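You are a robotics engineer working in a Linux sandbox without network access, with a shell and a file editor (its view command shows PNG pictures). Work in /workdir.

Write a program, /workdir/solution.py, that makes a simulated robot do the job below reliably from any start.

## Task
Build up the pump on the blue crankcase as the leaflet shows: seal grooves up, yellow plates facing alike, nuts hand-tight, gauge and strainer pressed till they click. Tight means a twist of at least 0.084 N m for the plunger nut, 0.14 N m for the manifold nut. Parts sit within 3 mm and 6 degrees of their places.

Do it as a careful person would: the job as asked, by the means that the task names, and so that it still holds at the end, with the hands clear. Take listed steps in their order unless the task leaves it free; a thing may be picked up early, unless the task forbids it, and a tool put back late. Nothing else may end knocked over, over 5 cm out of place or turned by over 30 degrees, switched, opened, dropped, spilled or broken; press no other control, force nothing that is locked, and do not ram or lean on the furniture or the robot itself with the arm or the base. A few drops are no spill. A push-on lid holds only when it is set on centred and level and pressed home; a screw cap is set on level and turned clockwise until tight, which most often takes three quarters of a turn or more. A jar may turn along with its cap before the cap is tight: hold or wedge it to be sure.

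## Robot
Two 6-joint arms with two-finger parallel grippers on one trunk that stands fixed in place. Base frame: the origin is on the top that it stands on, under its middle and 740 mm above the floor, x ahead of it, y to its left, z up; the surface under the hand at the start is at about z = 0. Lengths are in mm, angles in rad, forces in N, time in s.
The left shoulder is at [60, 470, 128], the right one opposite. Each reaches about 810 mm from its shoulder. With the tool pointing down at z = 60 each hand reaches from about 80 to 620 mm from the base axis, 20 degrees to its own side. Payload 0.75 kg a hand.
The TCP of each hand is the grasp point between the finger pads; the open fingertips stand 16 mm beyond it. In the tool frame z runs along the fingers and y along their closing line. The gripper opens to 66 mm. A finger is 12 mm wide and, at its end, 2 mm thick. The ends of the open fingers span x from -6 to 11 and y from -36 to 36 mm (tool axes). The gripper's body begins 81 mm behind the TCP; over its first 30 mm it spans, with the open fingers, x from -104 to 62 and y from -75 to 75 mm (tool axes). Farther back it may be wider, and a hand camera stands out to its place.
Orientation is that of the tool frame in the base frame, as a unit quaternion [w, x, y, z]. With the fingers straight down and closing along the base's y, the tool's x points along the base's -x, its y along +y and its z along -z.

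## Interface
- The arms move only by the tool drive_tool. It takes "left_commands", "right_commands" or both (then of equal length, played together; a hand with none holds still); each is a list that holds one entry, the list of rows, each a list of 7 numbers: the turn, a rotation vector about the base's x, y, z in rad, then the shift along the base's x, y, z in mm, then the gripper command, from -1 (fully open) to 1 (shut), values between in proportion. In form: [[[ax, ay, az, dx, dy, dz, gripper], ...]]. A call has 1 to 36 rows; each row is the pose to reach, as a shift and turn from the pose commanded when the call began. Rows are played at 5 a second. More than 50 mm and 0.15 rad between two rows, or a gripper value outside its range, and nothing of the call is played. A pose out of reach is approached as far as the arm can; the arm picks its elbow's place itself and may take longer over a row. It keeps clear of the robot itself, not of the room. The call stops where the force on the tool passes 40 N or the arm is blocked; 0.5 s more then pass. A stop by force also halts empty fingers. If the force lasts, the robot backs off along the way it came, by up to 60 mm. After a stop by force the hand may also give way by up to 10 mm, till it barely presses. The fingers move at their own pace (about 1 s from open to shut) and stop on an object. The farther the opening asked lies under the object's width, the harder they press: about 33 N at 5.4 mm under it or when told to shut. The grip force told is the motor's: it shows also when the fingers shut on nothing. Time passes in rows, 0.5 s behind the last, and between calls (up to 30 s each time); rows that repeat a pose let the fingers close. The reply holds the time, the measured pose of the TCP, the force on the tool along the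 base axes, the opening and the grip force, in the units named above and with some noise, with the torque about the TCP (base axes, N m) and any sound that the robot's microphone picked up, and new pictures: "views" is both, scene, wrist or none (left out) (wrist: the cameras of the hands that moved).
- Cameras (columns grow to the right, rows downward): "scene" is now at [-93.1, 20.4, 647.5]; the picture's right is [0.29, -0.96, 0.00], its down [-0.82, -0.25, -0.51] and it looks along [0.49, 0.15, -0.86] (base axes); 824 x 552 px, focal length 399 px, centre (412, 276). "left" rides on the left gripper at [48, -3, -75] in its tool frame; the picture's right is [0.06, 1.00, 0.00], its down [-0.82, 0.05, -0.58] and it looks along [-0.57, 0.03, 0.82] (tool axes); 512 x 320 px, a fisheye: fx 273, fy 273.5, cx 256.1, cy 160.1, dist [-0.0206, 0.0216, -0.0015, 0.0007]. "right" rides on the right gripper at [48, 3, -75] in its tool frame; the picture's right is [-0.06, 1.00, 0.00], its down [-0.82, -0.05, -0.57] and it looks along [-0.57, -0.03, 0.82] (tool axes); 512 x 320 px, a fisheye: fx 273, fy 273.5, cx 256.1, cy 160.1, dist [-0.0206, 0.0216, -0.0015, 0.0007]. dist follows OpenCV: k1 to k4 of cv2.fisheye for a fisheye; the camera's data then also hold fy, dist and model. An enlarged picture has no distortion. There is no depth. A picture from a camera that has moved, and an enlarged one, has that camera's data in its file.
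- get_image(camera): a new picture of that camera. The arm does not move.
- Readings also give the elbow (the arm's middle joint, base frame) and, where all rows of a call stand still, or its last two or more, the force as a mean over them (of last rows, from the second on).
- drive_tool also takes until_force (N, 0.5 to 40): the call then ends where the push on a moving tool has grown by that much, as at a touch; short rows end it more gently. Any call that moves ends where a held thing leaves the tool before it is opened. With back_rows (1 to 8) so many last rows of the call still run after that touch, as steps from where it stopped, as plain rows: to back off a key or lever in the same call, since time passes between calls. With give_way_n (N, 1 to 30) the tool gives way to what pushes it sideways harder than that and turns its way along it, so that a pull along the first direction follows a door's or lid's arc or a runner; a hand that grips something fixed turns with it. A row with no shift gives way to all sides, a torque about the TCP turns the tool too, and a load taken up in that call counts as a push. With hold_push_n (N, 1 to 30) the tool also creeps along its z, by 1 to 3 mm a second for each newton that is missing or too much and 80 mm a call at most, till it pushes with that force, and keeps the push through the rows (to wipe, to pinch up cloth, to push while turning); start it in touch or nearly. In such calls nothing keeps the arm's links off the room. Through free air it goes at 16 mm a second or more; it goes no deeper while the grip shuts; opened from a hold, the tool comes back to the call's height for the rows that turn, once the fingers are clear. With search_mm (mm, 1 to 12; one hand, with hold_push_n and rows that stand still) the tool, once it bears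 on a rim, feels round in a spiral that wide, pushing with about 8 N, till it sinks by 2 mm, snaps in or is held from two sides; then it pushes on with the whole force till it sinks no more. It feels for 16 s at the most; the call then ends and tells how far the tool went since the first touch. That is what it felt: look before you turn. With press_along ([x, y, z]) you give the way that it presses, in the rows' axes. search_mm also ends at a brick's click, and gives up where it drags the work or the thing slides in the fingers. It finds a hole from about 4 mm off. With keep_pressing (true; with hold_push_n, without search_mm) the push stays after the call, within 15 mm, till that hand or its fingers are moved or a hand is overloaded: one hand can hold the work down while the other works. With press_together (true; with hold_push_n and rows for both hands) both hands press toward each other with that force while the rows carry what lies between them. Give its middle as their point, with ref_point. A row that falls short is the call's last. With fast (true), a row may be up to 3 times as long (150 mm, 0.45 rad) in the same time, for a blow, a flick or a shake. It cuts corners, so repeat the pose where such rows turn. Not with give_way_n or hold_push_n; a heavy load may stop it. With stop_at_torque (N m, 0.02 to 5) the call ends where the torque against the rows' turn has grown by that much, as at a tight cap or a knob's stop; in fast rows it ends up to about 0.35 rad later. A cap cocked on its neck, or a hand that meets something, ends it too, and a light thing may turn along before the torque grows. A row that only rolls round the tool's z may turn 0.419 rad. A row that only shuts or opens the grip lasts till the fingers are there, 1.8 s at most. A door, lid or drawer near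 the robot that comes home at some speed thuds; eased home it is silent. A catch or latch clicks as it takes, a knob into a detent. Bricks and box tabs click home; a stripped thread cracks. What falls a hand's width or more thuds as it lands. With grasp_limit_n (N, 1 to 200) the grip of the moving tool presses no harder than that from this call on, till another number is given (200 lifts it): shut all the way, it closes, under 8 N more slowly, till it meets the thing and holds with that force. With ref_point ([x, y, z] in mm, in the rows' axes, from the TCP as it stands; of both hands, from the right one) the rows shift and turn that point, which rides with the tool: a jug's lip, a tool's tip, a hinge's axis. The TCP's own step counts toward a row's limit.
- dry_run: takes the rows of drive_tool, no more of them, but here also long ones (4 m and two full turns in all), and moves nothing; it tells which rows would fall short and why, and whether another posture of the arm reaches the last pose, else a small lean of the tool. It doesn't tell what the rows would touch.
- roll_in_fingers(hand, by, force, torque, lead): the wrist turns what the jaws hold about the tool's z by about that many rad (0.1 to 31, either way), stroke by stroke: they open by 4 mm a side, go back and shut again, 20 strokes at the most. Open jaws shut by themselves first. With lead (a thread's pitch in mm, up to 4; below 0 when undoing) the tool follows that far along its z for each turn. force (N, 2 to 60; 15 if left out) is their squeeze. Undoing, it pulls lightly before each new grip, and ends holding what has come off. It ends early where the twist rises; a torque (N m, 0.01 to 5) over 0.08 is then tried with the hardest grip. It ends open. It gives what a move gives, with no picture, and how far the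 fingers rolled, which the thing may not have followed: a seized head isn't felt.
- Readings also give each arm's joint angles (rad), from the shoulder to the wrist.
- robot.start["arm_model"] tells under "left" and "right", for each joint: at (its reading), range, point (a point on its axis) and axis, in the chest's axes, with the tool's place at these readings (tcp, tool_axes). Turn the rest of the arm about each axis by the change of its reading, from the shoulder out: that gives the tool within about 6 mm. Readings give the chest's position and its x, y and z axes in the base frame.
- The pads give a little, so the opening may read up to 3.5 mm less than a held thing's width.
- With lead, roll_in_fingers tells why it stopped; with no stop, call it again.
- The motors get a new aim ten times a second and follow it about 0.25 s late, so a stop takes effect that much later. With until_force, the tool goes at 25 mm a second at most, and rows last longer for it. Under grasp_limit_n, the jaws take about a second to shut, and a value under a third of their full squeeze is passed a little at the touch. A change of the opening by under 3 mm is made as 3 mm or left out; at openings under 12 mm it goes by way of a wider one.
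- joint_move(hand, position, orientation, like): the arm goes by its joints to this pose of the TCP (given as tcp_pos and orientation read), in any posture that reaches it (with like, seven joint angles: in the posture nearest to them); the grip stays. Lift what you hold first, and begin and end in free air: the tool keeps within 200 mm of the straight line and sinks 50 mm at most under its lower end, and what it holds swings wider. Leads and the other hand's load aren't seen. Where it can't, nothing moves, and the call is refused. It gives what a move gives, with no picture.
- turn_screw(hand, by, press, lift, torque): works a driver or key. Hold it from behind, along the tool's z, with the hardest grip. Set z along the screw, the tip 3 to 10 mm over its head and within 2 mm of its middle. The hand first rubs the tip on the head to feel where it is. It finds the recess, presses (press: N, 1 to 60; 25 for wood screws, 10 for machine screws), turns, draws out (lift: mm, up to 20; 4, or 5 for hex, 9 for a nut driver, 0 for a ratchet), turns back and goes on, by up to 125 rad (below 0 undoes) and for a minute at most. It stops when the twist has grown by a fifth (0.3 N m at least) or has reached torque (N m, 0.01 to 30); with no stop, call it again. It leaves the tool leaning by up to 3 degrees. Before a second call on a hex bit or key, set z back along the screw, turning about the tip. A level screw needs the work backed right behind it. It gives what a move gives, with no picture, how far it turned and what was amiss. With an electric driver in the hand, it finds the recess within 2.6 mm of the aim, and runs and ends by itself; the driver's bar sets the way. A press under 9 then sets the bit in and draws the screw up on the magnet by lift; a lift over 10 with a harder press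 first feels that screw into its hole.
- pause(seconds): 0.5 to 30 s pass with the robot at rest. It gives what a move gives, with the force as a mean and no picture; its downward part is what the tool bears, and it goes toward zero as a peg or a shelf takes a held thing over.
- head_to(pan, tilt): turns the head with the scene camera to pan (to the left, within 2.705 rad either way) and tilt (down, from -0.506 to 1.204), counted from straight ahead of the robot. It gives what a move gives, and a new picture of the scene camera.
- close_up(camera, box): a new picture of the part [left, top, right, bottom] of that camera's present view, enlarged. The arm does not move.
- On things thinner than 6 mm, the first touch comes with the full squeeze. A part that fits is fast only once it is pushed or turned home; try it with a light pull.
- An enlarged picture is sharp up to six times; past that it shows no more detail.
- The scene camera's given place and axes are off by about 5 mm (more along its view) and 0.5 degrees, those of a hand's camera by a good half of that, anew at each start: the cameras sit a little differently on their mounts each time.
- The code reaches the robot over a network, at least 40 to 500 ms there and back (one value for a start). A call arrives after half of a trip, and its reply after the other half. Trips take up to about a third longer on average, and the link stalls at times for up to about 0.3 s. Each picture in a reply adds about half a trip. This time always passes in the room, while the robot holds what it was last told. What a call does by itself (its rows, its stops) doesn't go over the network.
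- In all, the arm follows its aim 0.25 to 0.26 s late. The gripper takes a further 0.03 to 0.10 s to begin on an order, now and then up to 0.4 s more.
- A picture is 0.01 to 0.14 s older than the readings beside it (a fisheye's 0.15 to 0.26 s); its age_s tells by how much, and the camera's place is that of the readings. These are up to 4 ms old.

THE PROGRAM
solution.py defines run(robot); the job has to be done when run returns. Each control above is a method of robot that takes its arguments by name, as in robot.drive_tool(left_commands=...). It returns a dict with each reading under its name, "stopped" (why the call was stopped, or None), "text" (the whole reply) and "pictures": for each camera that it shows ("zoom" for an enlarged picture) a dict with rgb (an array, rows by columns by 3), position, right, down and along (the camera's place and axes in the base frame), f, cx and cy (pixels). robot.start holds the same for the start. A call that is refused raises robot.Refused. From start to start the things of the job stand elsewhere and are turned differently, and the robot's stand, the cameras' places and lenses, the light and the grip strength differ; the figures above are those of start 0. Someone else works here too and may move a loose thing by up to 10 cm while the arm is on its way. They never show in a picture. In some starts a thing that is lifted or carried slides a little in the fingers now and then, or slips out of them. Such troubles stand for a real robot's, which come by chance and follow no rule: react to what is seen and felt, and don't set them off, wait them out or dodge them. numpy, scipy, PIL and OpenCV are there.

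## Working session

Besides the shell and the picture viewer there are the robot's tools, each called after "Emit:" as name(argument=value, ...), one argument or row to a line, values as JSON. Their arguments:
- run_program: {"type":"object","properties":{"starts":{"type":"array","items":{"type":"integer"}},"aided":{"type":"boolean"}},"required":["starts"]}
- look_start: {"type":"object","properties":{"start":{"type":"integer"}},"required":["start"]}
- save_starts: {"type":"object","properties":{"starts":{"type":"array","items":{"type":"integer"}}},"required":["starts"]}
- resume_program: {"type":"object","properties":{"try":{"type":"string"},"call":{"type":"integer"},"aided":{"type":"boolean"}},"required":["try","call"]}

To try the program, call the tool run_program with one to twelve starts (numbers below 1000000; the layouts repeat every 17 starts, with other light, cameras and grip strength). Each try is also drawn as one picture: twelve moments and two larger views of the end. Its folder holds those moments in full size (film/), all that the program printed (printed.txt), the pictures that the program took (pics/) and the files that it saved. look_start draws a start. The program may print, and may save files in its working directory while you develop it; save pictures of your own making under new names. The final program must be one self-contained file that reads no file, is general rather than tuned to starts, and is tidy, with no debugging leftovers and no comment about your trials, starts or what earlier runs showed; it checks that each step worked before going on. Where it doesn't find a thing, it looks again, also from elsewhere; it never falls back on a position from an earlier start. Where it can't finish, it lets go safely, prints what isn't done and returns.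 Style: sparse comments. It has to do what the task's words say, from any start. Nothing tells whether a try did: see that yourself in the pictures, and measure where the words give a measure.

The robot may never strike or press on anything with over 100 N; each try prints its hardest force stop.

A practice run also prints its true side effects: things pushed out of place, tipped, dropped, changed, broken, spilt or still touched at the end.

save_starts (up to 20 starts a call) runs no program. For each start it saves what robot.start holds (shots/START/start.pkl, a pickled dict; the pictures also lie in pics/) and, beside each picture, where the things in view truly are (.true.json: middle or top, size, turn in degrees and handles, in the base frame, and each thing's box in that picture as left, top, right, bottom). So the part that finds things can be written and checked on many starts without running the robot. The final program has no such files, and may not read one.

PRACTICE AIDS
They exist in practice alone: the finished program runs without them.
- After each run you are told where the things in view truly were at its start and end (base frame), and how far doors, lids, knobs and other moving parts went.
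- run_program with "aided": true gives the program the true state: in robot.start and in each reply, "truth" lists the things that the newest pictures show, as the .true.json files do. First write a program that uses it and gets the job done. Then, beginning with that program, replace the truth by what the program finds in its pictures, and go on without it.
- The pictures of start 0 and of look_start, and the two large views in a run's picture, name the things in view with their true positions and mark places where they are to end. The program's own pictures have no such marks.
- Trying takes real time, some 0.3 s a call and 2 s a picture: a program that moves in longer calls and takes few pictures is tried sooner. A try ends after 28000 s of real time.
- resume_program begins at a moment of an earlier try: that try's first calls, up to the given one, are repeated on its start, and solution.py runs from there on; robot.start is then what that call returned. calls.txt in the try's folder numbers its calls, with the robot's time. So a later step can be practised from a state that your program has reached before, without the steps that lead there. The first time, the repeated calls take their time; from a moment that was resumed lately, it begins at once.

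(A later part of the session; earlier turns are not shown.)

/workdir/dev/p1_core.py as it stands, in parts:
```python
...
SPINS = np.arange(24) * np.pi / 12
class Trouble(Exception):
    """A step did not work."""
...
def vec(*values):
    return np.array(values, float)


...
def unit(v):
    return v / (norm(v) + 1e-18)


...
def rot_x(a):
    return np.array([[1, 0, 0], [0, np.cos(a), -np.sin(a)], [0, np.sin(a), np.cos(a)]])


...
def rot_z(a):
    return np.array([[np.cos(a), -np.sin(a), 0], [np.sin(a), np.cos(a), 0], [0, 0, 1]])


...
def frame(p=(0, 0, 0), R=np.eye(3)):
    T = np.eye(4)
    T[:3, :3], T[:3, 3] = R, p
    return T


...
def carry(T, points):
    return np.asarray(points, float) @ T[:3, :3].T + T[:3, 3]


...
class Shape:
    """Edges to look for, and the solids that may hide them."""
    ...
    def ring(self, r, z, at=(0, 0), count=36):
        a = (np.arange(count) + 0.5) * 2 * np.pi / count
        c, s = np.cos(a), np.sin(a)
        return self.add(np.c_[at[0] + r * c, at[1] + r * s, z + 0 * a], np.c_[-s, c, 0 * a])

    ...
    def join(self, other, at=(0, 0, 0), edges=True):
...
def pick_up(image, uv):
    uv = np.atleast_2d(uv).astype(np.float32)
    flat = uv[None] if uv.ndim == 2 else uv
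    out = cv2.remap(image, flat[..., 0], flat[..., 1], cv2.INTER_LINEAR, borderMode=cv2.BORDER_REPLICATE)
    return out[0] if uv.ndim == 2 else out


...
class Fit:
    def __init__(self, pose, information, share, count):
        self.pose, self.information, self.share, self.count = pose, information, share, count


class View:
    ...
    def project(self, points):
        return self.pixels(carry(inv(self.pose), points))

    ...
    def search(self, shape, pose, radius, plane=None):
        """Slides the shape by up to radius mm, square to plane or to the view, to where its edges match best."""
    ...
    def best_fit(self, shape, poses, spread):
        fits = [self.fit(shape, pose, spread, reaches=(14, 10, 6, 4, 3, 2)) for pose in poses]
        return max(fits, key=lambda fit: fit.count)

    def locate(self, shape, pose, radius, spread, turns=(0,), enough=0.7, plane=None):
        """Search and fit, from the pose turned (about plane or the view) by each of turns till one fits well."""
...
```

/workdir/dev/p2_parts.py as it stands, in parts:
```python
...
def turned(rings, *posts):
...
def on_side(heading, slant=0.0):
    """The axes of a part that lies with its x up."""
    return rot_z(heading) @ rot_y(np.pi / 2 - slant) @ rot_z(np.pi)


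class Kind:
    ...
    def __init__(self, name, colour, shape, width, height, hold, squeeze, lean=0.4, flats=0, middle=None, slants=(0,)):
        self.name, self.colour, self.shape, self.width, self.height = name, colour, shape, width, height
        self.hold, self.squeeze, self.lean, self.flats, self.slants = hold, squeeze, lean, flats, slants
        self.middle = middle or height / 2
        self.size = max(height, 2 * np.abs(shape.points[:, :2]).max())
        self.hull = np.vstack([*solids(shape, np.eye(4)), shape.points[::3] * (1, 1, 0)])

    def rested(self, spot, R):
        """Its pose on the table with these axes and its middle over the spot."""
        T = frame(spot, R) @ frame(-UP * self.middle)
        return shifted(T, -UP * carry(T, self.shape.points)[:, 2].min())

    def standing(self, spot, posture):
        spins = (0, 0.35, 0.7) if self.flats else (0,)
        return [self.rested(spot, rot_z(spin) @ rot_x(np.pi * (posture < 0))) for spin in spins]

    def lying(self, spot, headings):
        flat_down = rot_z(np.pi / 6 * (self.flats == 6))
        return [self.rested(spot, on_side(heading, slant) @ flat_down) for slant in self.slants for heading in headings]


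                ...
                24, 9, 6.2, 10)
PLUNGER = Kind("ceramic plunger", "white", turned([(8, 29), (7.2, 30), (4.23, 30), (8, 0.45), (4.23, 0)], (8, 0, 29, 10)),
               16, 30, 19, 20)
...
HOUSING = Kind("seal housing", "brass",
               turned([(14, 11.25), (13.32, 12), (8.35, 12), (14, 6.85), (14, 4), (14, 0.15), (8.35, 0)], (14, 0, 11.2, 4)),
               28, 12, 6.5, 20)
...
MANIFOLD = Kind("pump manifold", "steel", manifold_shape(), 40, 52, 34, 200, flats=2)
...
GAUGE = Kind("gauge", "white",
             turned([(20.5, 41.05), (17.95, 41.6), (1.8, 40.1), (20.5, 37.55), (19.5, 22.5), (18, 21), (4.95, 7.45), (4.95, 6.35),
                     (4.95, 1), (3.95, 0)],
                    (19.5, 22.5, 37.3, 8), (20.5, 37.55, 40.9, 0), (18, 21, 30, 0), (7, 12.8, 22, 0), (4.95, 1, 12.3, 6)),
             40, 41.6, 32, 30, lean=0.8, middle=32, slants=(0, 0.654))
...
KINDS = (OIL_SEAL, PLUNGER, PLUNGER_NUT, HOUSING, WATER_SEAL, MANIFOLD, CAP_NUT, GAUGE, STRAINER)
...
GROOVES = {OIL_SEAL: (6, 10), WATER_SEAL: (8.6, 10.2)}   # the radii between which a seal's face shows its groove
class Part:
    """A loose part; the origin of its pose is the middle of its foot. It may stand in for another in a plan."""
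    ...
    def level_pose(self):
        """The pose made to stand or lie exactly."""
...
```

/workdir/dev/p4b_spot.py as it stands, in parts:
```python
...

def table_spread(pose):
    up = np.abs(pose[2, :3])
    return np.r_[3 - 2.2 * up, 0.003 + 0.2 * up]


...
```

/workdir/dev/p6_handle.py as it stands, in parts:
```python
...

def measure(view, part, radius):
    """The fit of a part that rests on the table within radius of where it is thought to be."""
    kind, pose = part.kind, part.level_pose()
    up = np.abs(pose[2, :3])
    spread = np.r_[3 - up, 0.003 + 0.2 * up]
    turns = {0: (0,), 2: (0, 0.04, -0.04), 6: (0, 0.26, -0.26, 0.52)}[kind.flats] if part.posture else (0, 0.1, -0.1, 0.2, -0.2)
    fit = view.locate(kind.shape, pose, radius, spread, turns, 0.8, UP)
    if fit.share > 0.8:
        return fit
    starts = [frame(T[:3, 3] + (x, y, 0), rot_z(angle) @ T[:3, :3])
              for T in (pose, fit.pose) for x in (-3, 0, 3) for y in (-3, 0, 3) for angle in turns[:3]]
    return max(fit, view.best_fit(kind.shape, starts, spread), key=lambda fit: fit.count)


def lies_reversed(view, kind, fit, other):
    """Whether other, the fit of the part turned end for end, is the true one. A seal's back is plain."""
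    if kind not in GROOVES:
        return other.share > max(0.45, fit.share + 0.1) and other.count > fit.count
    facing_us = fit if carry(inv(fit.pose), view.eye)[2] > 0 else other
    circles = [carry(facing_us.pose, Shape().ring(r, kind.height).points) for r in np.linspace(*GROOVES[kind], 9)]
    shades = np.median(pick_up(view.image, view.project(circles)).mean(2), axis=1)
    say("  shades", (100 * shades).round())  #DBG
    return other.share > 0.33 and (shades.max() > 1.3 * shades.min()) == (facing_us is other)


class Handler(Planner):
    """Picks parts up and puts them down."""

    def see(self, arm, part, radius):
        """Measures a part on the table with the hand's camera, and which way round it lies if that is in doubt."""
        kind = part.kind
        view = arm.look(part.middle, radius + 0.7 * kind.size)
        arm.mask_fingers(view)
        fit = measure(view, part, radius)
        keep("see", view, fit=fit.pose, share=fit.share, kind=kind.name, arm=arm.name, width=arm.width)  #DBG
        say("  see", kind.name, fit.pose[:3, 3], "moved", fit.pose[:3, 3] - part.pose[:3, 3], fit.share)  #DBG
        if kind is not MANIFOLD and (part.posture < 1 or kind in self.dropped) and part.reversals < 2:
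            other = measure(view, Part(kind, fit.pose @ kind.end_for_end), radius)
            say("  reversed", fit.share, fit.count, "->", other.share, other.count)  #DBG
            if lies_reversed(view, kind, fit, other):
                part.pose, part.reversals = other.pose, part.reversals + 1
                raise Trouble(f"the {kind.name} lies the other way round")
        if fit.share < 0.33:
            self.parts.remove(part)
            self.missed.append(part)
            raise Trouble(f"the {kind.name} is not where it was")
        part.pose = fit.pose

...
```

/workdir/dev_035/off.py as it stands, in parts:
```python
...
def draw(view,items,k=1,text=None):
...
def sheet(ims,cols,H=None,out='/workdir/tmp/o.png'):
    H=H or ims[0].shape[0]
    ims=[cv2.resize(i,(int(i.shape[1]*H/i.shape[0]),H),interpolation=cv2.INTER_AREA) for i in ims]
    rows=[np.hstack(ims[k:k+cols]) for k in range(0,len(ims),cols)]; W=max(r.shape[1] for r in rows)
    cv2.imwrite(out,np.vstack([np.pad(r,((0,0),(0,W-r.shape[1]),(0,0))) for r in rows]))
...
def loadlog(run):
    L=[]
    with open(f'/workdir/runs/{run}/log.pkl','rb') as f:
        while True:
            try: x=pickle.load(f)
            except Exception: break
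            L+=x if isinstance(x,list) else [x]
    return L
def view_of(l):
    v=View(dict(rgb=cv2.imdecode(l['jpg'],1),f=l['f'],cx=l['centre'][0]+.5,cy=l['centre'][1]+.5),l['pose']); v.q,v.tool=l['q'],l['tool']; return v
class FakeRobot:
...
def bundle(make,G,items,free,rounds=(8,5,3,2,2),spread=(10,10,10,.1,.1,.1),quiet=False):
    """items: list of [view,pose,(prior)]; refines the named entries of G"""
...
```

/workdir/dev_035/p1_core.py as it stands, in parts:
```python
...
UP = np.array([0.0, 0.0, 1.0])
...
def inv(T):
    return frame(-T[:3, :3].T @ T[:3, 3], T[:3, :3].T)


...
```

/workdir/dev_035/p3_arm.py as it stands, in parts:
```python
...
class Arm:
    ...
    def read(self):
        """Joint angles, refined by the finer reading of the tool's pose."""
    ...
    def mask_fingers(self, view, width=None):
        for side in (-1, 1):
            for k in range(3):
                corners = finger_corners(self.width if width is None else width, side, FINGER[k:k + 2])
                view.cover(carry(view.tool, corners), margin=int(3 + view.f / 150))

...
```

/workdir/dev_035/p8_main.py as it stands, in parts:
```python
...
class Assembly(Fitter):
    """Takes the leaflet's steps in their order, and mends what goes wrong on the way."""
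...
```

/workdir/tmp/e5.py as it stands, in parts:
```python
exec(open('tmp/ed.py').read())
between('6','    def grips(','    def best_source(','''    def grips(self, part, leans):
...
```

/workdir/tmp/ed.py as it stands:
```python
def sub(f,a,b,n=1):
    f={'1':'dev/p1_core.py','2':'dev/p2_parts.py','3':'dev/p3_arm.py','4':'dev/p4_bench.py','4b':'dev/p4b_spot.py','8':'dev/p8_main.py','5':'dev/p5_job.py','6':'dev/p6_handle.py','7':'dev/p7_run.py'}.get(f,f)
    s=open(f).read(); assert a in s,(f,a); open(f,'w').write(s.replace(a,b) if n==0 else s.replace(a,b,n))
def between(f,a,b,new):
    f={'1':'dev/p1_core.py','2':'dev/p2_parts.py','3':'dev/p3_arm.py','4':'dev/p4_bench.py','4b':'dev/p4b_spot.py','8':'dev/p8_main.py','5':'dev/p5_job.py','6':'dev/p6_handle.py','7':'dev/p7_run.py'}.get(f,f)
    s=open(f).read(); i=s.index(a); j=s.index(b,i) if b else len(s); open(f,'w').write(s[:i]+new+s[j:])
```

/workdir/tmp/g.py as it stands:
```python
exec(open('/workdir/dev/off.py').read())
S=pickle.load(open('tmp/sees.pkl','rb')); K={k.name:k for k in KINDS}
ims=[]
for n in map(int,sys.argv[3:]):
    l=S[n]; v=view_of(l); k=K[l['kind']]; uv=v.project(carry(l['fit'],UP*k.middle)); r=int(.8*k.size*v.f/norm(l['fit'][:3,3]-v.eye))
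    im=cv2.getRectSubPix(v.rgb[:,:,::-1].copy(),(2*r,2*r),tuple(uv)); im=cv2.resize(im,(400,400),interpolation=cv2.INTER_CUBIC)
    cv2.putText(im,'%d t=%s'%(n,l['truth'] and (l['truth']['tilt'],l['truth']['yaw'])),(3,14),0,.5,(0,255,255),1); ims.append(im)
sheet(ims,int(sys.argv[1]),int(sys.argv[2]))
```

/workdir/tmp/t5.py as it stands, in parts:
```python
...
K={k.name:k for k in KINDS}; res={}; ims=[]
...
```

View /workdir/tmp/o.png

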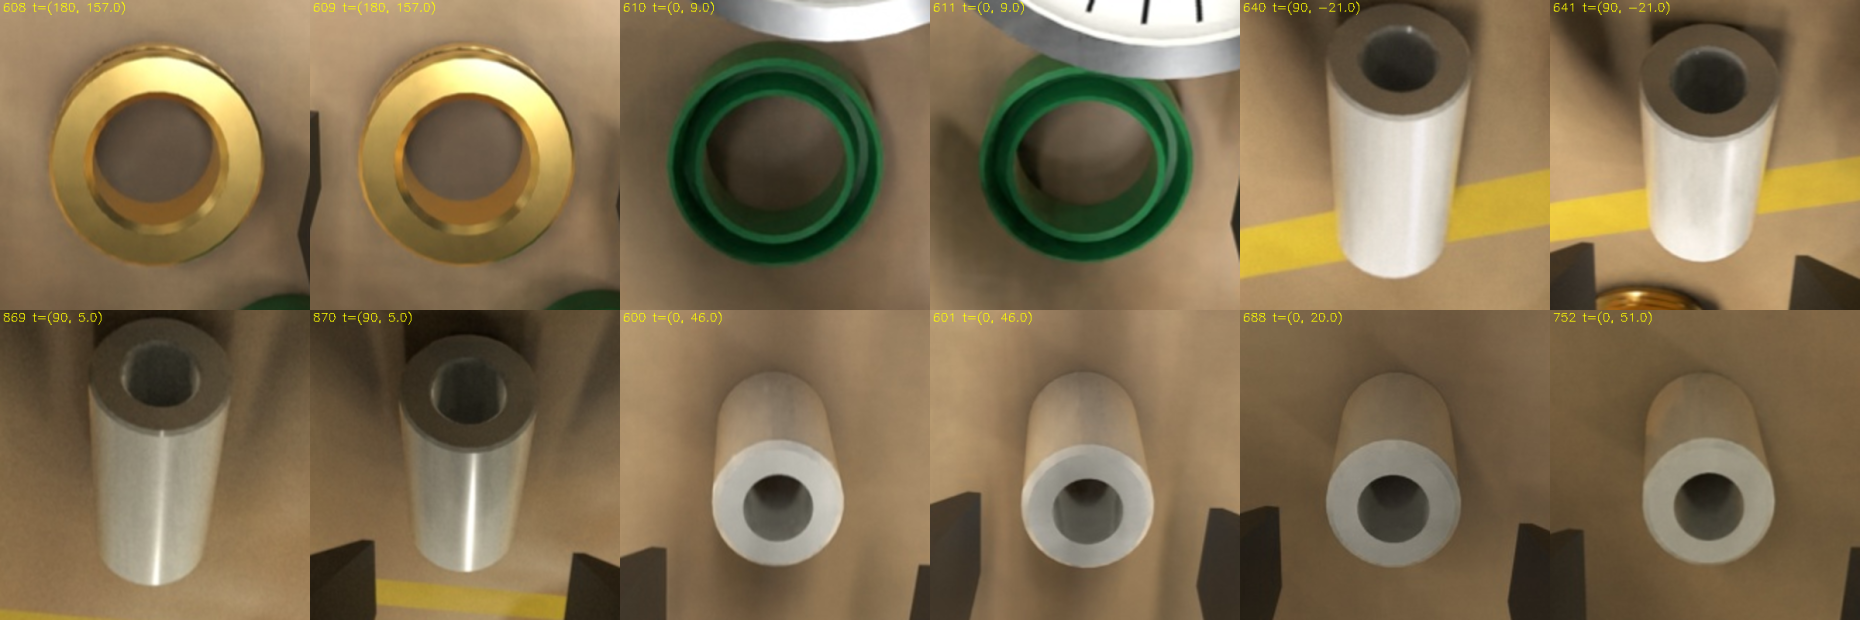

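```bash
cd /workdir; cat > tmp/h.py <<'E'
exec(open('/workdir/dev/off.py').read())
S=pickle.load(open('tmp/sees.pkl','rb')); K={k.name:k for k in KINDS}; job=Assembly(FakeRobot(2))
def V(n):
    v=view_of(S[n]); job.arms[0].mask_fingers(v,S[n]['width']); return v
def flip(k): return frame(k.height*UP,rot_x(np.pi))
def pl(G): return turned([(8, 29), (7.2, 30), (4.23, 30), (8, G['a']),(G['b'],0),(G['c'],0), (4.23, G['d'])], (8, 0, 29, 10))
def ho(G): return turned([(14, 11.25), (13.32, 12), (8.35, 12), (14, 6.85), (14, 4), (14, G['a']),(G['b'],0),(G['c'],0), (8.35, G['d'])], (14, 0, 11.2, 4))
ims=[]
for make,G,ns,k in ((pl,dict(a=.5,b=7.5,c=4.7,d=.5),(640,641,869,870),PLUNGER),(ho,dict(a=.3,b=13.7,c=9.6,d=1.3),(608,609),HOUSING)):
    items=[]
    for n in ns:
        v=V(n); T=S[n]['fit']
        if carry(inv(T),v.eye)[2]>0: T=T@flip(k)
        items.append([v,v.locate(make(G),T,4,(3,3,3,.1,.1,.1),(0,.1,-.1)).pose])
    G=bundle(make,G,items,list(G),rounds=(3,2,2,1.5,1.5),spread=(3,3,3,.1,.1,.01))
    for v,p in items:
        uv=v.project(p[:3,3]).astype(int)*2; im=draw(v,[(make(G),p,(0,0,255))],2); ims.append(cv2.getRectSubPix(im,(340,340),tuple(map(float,uv))))
sheet(ims,6,310)
E
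python tmp/h.py; cp tmp/o.png tmp/o2.png; python tmp/g.py 6 310 535 536 537 538 794 795 588 589 590 591 592; python - <<'E'
import cv2,numpy as np
a,b=cv2.imread('/workdir/tmp/o2.png'),cv2.imread('/workdir/tmp/o.png'); cv2.imwrite('/workdir/tmp/o.png',np.vstack([a,b]))
E
```

```text
share 0.792 {'a': (0.44, 0.04), 'b': (7.62, 0.03), 'c': (4.51, 0.03), 'd': (0.5, 1.83)}
share 0.873 {'a': (-0.16, 0.2), 'b': (14.0, 0.04), 'c': (9.68, 0.03), 'd': (1.3, 1.83)}
```

View /workdir/tmp/o.png

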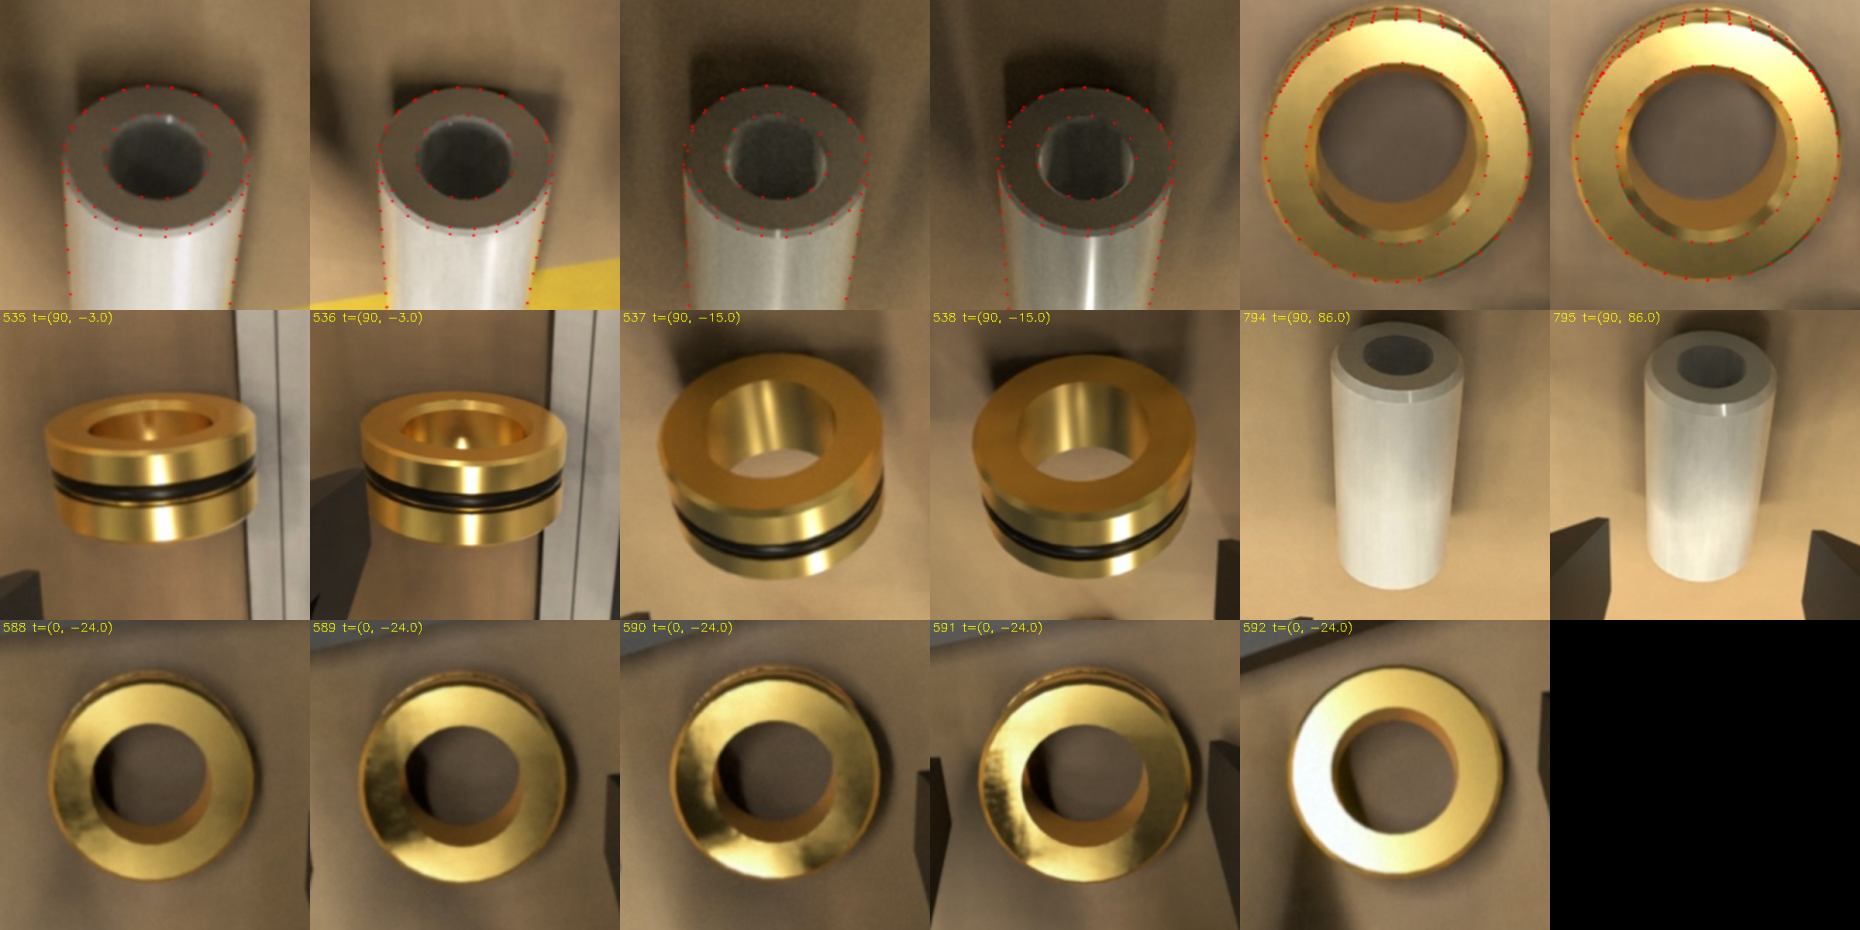

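```bash
cd /workdir; python - <<'E'
exec(open('tmp/ed.py').read())
sub('2',"(4.23, 30), (8, 0.45), (4.23, 0)]","(4.23, 30), (8, 0.45), (7.6, 0), (4.5, 0)]")
sub('2',"(14, 0.15), (8.35, 0)]","(14, 0.05), (9.68, 0)]")
sub('1','''        self.pose, self.information, self.share, self.count = pose, information, share, count
''','''        self.pose, self.information, self.share, self.count = pose, information, share, count
        self.merit = count * share ** 3
''')
between('6','def measure(','class Handler','''def measure(view, part, radius):
    """The fit of a part that rests on the table within radius of where it is thought to be."""
    kind, pose = part.kind, part.level_pose()
    if part.posture:
        turns = {0: (0,), 2: (0, 0.04, -0.04), 6: (0, 0.26, -0.26, 0.52)}[kind.flats]
    else:
        pose, turns = pose @ frame(R=kind.flat_down), (0, 0.1, -0.1, 0.2, -0.2)
    fit = view.locate(kind.shape, pose, radius, table_spread(pose, 2), turns, 0.8, UP)
    if fit.share > 0.8:
        return fit
    sight = unit(part.middle - view.eye)
    shifts = [vec(x, y, 0) for x in (-3, 0, 3) for y in (-3, 0, 3)] + [far * sight for far in (-4, 4)]
    starts = [frame(T[:3, 3] + shift, rot_z(angle) @ T[:3, :3]) for T in (pose, fit.pose) for shift in shifts for angle in turns[:3]]
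    return max(fit, view.best_fit(kind.shape, starts, table_spread(pose, 2)), key=lambda fit: fit.count)


def grooved_end(view, kind, fit):
    """The fit of a seal, turned end for end if need be: its face has a dark groove, its back is plain."""
    other = measure(view, Part(kind, fit.pose @ frame(kind.height * UP, rot_x(np.pi))), 6)
    near, far = (fit, other) if carry(inv(fit.pose), view.eye)[2] > 0 else (other, fit)
    circles = [carry(near.pose, Shape().ring(r, kind.height).points) for r in np.linspace(*GROOVES[kind], 9)]
    shades = np.median(pick_up(view.image, view.project(circles)).mean(2), axis=1)
    say("  shades", (100 * shades).round())  #DBG
    return fit if other.share < 0.33 else near if shades.max() > 1.3 * shades.min() else far


def identify(view, kind, fit):
    """Tries every other way in which the part may rest, and returns the true one's fit."""
    spot = Part(kind, fit.pose).middle
    poses = kind.standing(spot, 1) + kind.standing(spot, -1) * (not kind.flats) + kind.lying(spot, SPINS)
    rivals = [view.fit(kind.shape, view.search(kind.shape, pose, 16, UP), table_spread(pose, 2), reaches=(10, 6, 4, 3, 2))
              for pose in poses if pose[:3, 2] @ fit.pose[:3, 2] < 0.9]
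    rivals = [measure(view, Part(kind, rival.pose), 4) for rival in sorted(rivals, key=lambda rival: -rival.merit)[:2]]
    rival = max(rivals, key=lambda rival: rival.merit)
    say("  rival", fit.share, fit.count, "->", rival.share, rival.count, rival.pose[:3, 2])  #DBG
    fit = rival if rival.share > 0.45 and rival.merit > 1.25 * fit.merit else fit
    return grooved_end(view, kind, fit) if kind in GROOVES else fit


''')
between('6','        if kind is not MANIFOLD and (part.posture < 1','        if fit.share < 0.33:','''        if kind is not MANIFOLD and part.reversals < 3 and (part.posture < 1 or kind in self.dropped or fit.share < 0.5):
            fit = identify(view, kind, fit)
            if fit.pose[:3, 2] @ part.pose[:3, 2] < 0.85 and fit.share > 0.33:
                part.pose, part.reversals = fit.pose, part.reversals + 1
                raise Trouble(f"the {kind.name} lies another way")
''')
sub('4b','''def table_spread(pose):
    up = np.abs(pose[2, :3])
    return np.r_[3 - 2.2 * up, 0.003 + 0.2 * up]''','''def table_spread(pose, height=0.8):
    """The doubt about a part on the table, in its own axes."""
    up = np.abs(pose[2, :3])
    return np.r_[3 + (height - 3) * up, 0.003 + 0.2 * up]''')
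sub('2','''        flat_down = rot_z(np.pi / 6 * (self.flats == 6))
        return [self.rested(spot, on_side(heading, slant) @ flat_down)''','''        return [self.rested(spot, on_side(heading, slant) @ self.flat_down)''')
sub('2',"        self.middle = middle or height / 2\n","        self.middle, self.flat_down = middle or height / 2, rot_z(np.pi / 6 * (flats == 6))\n")
E
cat > tmp/d.py <<'E'
exec(open('/workdir/dev/off.py').read())
S=pickle.load(open('tmp/sees.pkl','rb')); K={k.name:k for k in KINDS}; job=Assembly(FakeRobot(2))
tl=lambda p: round(np.degrees(np.arccos(np.clip(p[2,2],-1,1))))
msgs=[]
def say(*a): msgs.append(' '.join('%.2f'%x if isinstance(x,float) else str(x) for x in a))
for n in map(int,sys.argv[1:]):
    l=S[n]; kind=K[l['kind']]; v=view_of(l); job.arms[0].mask_fingers(v,l['width']); msgs.clear(); t0=time.time()
    part=Part(kind,l['fit']); fit=measure(v,part,10); f=identify(v,kind,fit); t=l['truth'] and l['truth']['tilt']
    print(n,l['kind'][:9],'true',t,'was',tl(fit.pose),'now',tl(f.pose),'z %.1f'%carry(f.pose,kind.shape.points)[:,2].min(),'SWITCH' if f.pose[:3,2]@fit.pose[:3,2]<.85 else '', 'WRONG' if t is not None and abs(t-tl(f.pose))>40 else '',msgs[0][7:],'%.1fs'%(time.time()-t0),flush=True)
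E
export OMP_NUM_THREADS=1 OPENBLAS_NUM_THREADS=1; python tmp/d.py 7 294 342 600 601 638 685 688 752 793 640 641 794 795 869 870 644 645 647 648 649 650 651 652 608 609 535 536 537 538 588 589 590 591 592 > tmp/d0.txt & python tmp/d.py 612 613 614 617 662 663 732 766 767 841 842 883 610 549 552 624 625 628 629 675 678 679 814 816 927 623 670 771 810 > tmp/d1.txt; wait; cat tmp/d0.txt tmp/d1.txt
```

```text
7 ceramic p true None was 0 now 0 z 2.7    0.79 70.82 -> 0.69 63.54 [ 0.  0. -1.] 2.2s
294 ceramic p true None was 0 now 0 z 0.5    0.82 73.06 -> 0.69 63.20 [ 0.  0. -1.] 1.8s
342 ceramic p true None was 0 now 0 z 2.1    0.76 67.70 -> 0.66 60.17 [-0. -0. -1.] 2.2s
600 ceramic p true 0 was 0 now 0 z -0.1    0.75 67.93 -> 0.71 65.27 [-0.  0. -1.] 2.2s
601 ceramic p true 0 was 0 now 0 z -0.1    0.83 74.64 -> 0.75 68.86 [-0.  0. -1.] 1.9s
638 ceramic p true 0 was 0 now 0 z 1.0    0.83 74.50 -> 0.72 66.69 [ 0. -0. -1.] 1.9s
685 ceramic p true 0 was 0 now 0 z -0.2    0.76 68.20 -> 0.65 59.03 [ 0. -0. -1.] 2.2s
688 ceramic p true 0 was 0 now 0 z 2.2    0.79 71.25 -> 0.73 67.41 [ 0. -0. -1.] 2.3s
752 ceramic p true 0 was 0 now 0 z 0.7    0.77 69.41 -> 0.70 64.01 [ 0.  0. -1.] 2.4s
793 ceramic p true 0 was 0 now 0 z -0.1    0.79 70.99 -> 0.69 63.48 [-0. -0. -1.] 2.3s
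640 ceramic p true 90 was 90 now 90 z 0.4 SWITCH   0.69 65.59 -> 0.83 82.08 [0.36 0.93 0.  ] 1.6s
641 ceramic p true 90 was 90 now 90 z 0.5 SWITCH   0.73 65.35 -> 0.85 81.35 [0.36 0.93 0.  ] 1.5s
794 ceramic p true 90 was 90 now 90 z 0.2    0.78 75.27 -> 0.65 61.31 [ 1.  0. -0.] 3.7s
795 ceramic p true 90 was 90 now 90 z 0.6    0.81 78.95 -> 0.68 63.57 [ 1.  0. -0.] 2.7s
869 ceramic p true 90 was 90 now 90 z -0.1 SWITCH   0.62 56.68 -> 0.73 71.59 [-0.08  1.    0.  ] 3.8s
870 ceramic p true 90 was 90 now 90 z -0.2 SWITCH   0.59 52.75 -> 0.69 65.72 [-0.08  1.    0.  ] 3.8s
644 plunger n true 0 was 86 now 0 z 1.4 SWITCH   0.33 32.48 -> 0.66 80.88 [0. 0. 1.] 4.2s
645 plunger n true 0 was 101 now 0 z -0.8 SWITCH   0.42 40.68 -> 0.75 89.89 [-0.  0.  1.] 4.1s
647 plunger n true 0 was 96 now 0 z 1.6 SWITCH   0.40 46.93 -> 0.67 68.36 [-0. -0.  1.] 4.2s
648 plunger n true 0 was 98 now 0 z 1.3 SWITCH   0.37 44.87 -> 0.70 69.84 [-0. -0.  1.] 4.0s
649 plunger n true 90 was 0 now 90 z -1.8 SWITCH   0.49 59.77 -> 0.63 64.60 [-0.7  -0.72  0.  ] 4.0s
650 plunger n true 90 was 0 now 90 z -0.3 SWITCH   0.40 48.74 -> 0.74 87.44 [-0.69 -0.73 -0.  ] 3.8s
651 plunger n true 90 was 0 now 87 z 1.0 SWITCH   0.38 46.16 -> 0.65 76.75 [0.68 0.73 0.05] 3.9s
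652 plunger n true 90 was 0 now 90 z 0.2 SWITCH   0.43 52.02 -> 0.71 83.30 [-0.69 -0.73  0.01] 4.1s
608 seal hous true 180 was 0 now 180 z -4.2 SWITCH   0.69 104.62 -> 0.85 101.95 [-0. -0. -1.] 2.5s
609 seal hous true 180 was 0 now 0 z 0.2  WRONG  0.78 115.92 -> 0.87 103.53 [-0.  0. -1.] 2.3s
535 seal hous true 90 was 90 now 90 z -0.5    0.61 89.20 -> 0.42 68.02 [ 0.05  1.   -0.  ] 4.0s
536 seal hous true 90 was 90 now 90 z 0.1    0.64 85.37 -> 0.50 74.70 [0.02 1.   0.  ] 4.0s
537 seal hous true 90 was 90 now 90 z 0.5    0.86 140.02 -> 0.60 85.19 [ 0.25  0.97 -0.  ] 2.8s
538 seal hous true 90 was 90 now 90 z 0.7    0.84 133.95 -> 0.65 88.91 [ 0.25  0.97 -0.  ] 2.7s
588 seal hous true 0 was 0 now 0 z -5.2    0.72 108.73 -> 0.50 58.77 [ 0.  0. -1.] 2.3s
589 seal hous true 0 was 0 now 0 z -7.0    0.77 116.44 -> 0.45 53.36 [-0. -0. -1.] 2.3s
590 seal hous true 0 was 0 now 0 z -7.3    0.83 124.84 -> 0.50 59.90 [ 0. -0. -1.] 2.4s
591 seal hous true 0 was 0 now 0 z -6.0    0.87 130.23 -> 0.51 59.95 [ 0.  0. -1.] 2.5s
592 seal hous true 0 was 0 now 0 z -4.7    0.79 91.39 -> 0.46 39.00 [ 0. -0. -1.] 2.4s
612 water sea true 180 was 0 now 180 z -1.1 SWITCH   0.52 74.83 -> 0.70 55.74 [ 0.  0. -1.] 2.9s
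613 water sea true 180 was 180 now 180 z 2.0    0.61 51.76 -> 0.59 86.07 [-0. -0.  1.] 2.9s
614 water sea true 180 was 180 now 180 z 1.8    0.59 49.95 -> 0.63 92.39 [-0. -0.  1.] 2.6s
617 water sea true 180 was 180 now 180 z 1.8    0.70 59.44 -> 0.68 99.18 [-0. -0.  1.] 2.7s
662 water sea true 20 was 0 now 90 z -1.5 SWITCH WRONG  0.40 58.67 -> 0.47 69.04 [-0.77 -0.64 -0.  ] 4.2s
663 water sea true 20 was 180 now 90 z -1.5 SWITCH WRONG  0.24 20.88 -> 0.60 88.29 [ 0.9  -0.43 -0.  ] 4.7s
732 water sea true 180 was 0 now 180 z -0.7 SWITCH   0.49 70.66 -> 0.65 48.22 [-0. -0. -1.] 2.9s
766 water sea true 180 was 0 now 180 z 0.7 SWITCH   0.53 74.69 -> 0.79 64.46 [ 0.  0. -1.] 3.0s
767 water sea true 180 was 180 now 180 z -1.8    0.67 55.57 -> 0.62 90.19 [0. 0. 1.] 2.8s
841 water sea true 180 was 0 now 180 z 0.0 SWITCH   0.57 82.03 -> 0.72 53.02 [ 0. -0. -1.] 2.7s
842 water sea true 180 was 180 now 180 z 2.8    0.57 47.80 -> 0.63 92.63 [-0.  0.  1.] 2.7s
883 water sea true 0 was 0 now 0 z 7.0    0.61 88.09 -> 0.63 53.19 [ 0.02 -1.   -0.  ] 3.5s
610 water sea true 0 was 0 now 0 z 0.9    0.88 126.33 -> 0.78 57.86 [-0. -0. -1.] 2.5s
549 gauge true None was 0 now 0 z 0.6    0.07 7.02 -> 0.38 68.77 [ 0.01 -0.79  0.61] 4.6s
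552 gauge true None was 0 now 180 z 0.3 SWITCH   0.19 19.36 -> 0.69 118.42 [-0. -0. -1.] 3.3s
624 gauge true None was 0 now 0 z 0.4    0.10 8.65 -> 0.22 30.92 [ 0.88 -0.48 -0.  ] 4.5s
625 gauge true None was 90 now 90 z -0.8 SWITCH   0.38 45.04 -> 0.78 133.41 [ 0.61  0.79 -0.  ] 5.1s
628 gauge true None was 90 now 90 z -0.6 SWITCH   0.42 57.15 -> 0.77 132.38 [-0.05  1.   -0.  ] 4.9s
629 gauge true None was 90 now 90 z -0.3 SWITCH   0.41 51.74 -> 0.79 114.13 [-0.05  1.   -0.  ] 5.1s
675 gauge true None was 0 now 0 z 0.8    0.09 8.49 -> 0.22 37.00 [-0.33  0.94 -0.  ] 4.1s
678 gauge true None was 0 now 0 z 4.6    0.10 9.13 -> 0.17 21.95 [-0.03 -1.    0.  ] 3.8s
679 gauge true None was 0 now 0 z 1.0    0.19 20.94 -> 0.27 45.95 [ 0. -0. -1.] 3.1s
814 gauge true None was 0 now 53 z 0.8 SWITCH   0.17 16.71 -> 0.81 142.34 [ 0.79 -0.12  0.61] 2.6s
816 gauge true None was 90 now 53 z 1.1 SWITCH   0.20 34.91 -> 0.73 134.30 [ 0.79 -0.12  0.61] 5.1s
927 gauge true None was 0 now 180 z 0.1 SWITCH   0.17 17.17 -> 0.72 126.83 [ 0. -0. -1.] 3.2s
623 strainer true None was 90 now 90 z 0.8    0.56 47.93 -> 0.59 47.31 [-0.11  0.99  0.  ] 3.9s
670 strainer true None was 0 now 180 z -0.1 SWITCH   0.29 24.41 -> 0.80 68.99 [ 0. -0. -1.] 2.0s
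771 strainer true None was 90 now 90 z -0.2 SWITCH   0.39 44.58 -> 0.61 54.44 [ 0.11  0.99 -0.  ] 4.0s
810 strainer true None was 90 now 90 z 0.5    0.10 6.13 -> 0.14 6.74 [-0.02  1.   -0.  ] 3.2s
```

```bash
cd /workdir; python - <<'E'
exec(open('tmp/ed.py').read())
sub('6',"def identify(view, kind, fit):","def identify(view, kind, fit, radius):")
sub('6',"view.search(kind.shape, pose, 16, UP)","view.search(kind.shape, pose, radius, UP)")
sub('6',"fit = identify(view, kind, fit)","fit = identify(view, kind, fit, radius + 8)")
sub('6',"rival.merit > 1.25 * fit.merit","rival.merit > 1.2 * fit.merit")
sub('tmp/d.py',"identify(v,kind,fit)","identify(v,kind,fit,25)")
E
grep -h -A400 "RESULT strainer" runs/035_start{34,35,37,38,39,40,41,42,43,44,45}/say.txt | grep -E "^(RESULT gauge|SEARCH.*gauge)" | cut -c1-200
cat > tmp/i.py <<'E'
exec(open('/workdir/dev/off.py').read())
out=[]; ims=[]
for s in (34,35,37,38,39,40,41,42,43,44,45):
    L=loadlog('035_start%d'%s); idx=[i for i,l in enumerate(L) if l['tag']=='note' and l['victim']=='gauge']
    print(s,idx[:12],len(idx))
    if idx:
        l=L[idx[0]]; v=view_of(l); out.append((s,idx[0],l)); ims.append(draw(v,[(GAUGE.shape,p,(0,0,255)) for n,p,m in l['parts'] if n=='gauge'],1,'%d #%d'%(s,idx[0])))
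sheet(ims,4,310)
E
python tmp/i.py
```

```text
SEARCH [263.29 162.04   0.  ] [('gauge', 337.0, 238.0, 1, np.float64(0.5))] lacking 0 1237.3
SEARCH [332.55 237.71   0.  ] [('gauge', 325.0, 262.0, 0, np.float64(0.62))] lacking 0 1424.7
SEARCH [281.41  30.81   0.  ] [('gauge', 404.0, 23.0, 1, np.float64(0.62))] lacking 0 1654.7
RESULT gauge placed 712 ['the held thing left the tool', 'he gauge is not where it was', 'the gauge does not go home', 'uge lies the other way round', 'is no room to grip the gauge']
SEARCH [457.02 134.89   0.  ] [('gauge', 487.0, 181.0, 0, np.float64(0.62))] lacking 0 1690.2
SEARCH [279.05  23.01   0.  ] [('gauge', 464.0, 184.0, 0, np.float64(0.67))] lacking 0 1810.5
RESULT gauge FAILED 734 ['he gauge is not where it was', 'uge lies the other way round', 'the held thing left the tool', 'the gauge is not at its seat', 'no gauge was found']
SEARCH [ 58.49 126.61   0.  ] [('gauge', 60.0, 90.0, 0, np.float64(0.6))] lacking 0 1880.3
SEARCH [211.26  62.76   0.  ] [('gauge', 425.0, 155.0, 1, np.float64(0.84))] lacking 0 2139.7
SEARCH [421.21 155.61   0.  ] [('gauge', 425.0, 155.0, 1, np.float64(0.79))] lacking 0 2349.8
SEARCH [346.73 276.93   0.  ] [('gauge', 343.0, 281.0, 1, np.float64(0.64))] lacking 0 1106.4
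RESULT gauge placed 126 ['the held thing left the tool']
SEARCH [391.09 -31.92   0.  ] [('gauge', 415.0, -31.0, 0, np.float64(0.69))] lacking 0 1115.0
RESULT gauge placed 218 ['the held thing left the tool']
SEARCH [356.32  85.48   0.  ] [('gauge', 370.0, 91.0, 1, np.float64(0.93))] lacking 0 2203.0
RESULT gauge placed 114 ['the held thing left the tool']
SEARCH [254.55  41.15   0.  ] [('gauge', 101.0, 94.0, 1, np.float64(0.62))] lacking 0 1400.0
SEARCH [102.76  96.85   0.  ] [('gauge', 101.0, 67.0, 1, np.float64(0.58))] lacking 0 1627.5
SEARCH [100.45  66.5    0.  ] [('gauge', 114.0, 93.0, 0, np.float64(0.55))] lacking 0 1863.8
SEARCH [106.51  89.45   0.  ] [('gauge', 104.0, 62.0, 1, np.float64(0.54))] lacking 0 2095.4
SEARCH [105.02  63.02   0.  ] [('gauge', 114.0, 93.0, 0, np.float64(0.51))] lacking 0 2335.4
RESULT gauge FAILED 1349 ['the held thing left the tool', 'he gauge is not where it was', 'he gauge is not where it was', 'he gauge is not where it was', 'he gauge is not where it was', 'he gauge is n
RESULT gauge FAILED 290 ['the held thing left the tool', 'no gauge was found']
SEARCH [407.51  69.86   0.  ] [('gauge', 379.0, 67.0, 0, np.float64(0.64))] lacking 0 1198.5
RESULT gauge placed 184 ['the held thing left the tool']
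SEARCH [275.73 136.44   0.  ] [('gauge', 121.0, 153.0, 1, np.float64(0.62))] lacking 0 1619.2
RESULT gauge placed 239 ['the held thing left the tool', 'uge lies the other way round']
34 [] 0
35 [122, 123, 124, 125, 126, 127, 128, 129, 130, 131, 132, 133] 48
37 [141, 142, 143, 144, 145, 146, 147, 148, 149, 150, 151, 152] 65
38 [184, 185, 186, 187, 188, 189, 190, 191, 192, 193, 194, 195] 83
39 [113, 114, 115, 116, 117, 118, 119, 120, 121, 122] 10
40 [91, 92, 93, 94, 95, 96, 97, 98, 99, 100, 101, 102] 12
41 [207, 208, 209, 210, 211, 212, 213, 214, 215, 216] 10
42 [159, 160, 161, 162, 163, 164, 165, 166, 167, 168, 169, 170] 154
43 [132, 133, 134, 135, 136, 137, 138, 139, 140, 141, 142, 143] 27
44 [111, 112, 113, 114, 115, 116, 117, 118, 119, 120, 121, 122] 12
45 [186, 187, 188, 189, 190, 191, 192, 193, 194, 195, 196, 197] 13
```

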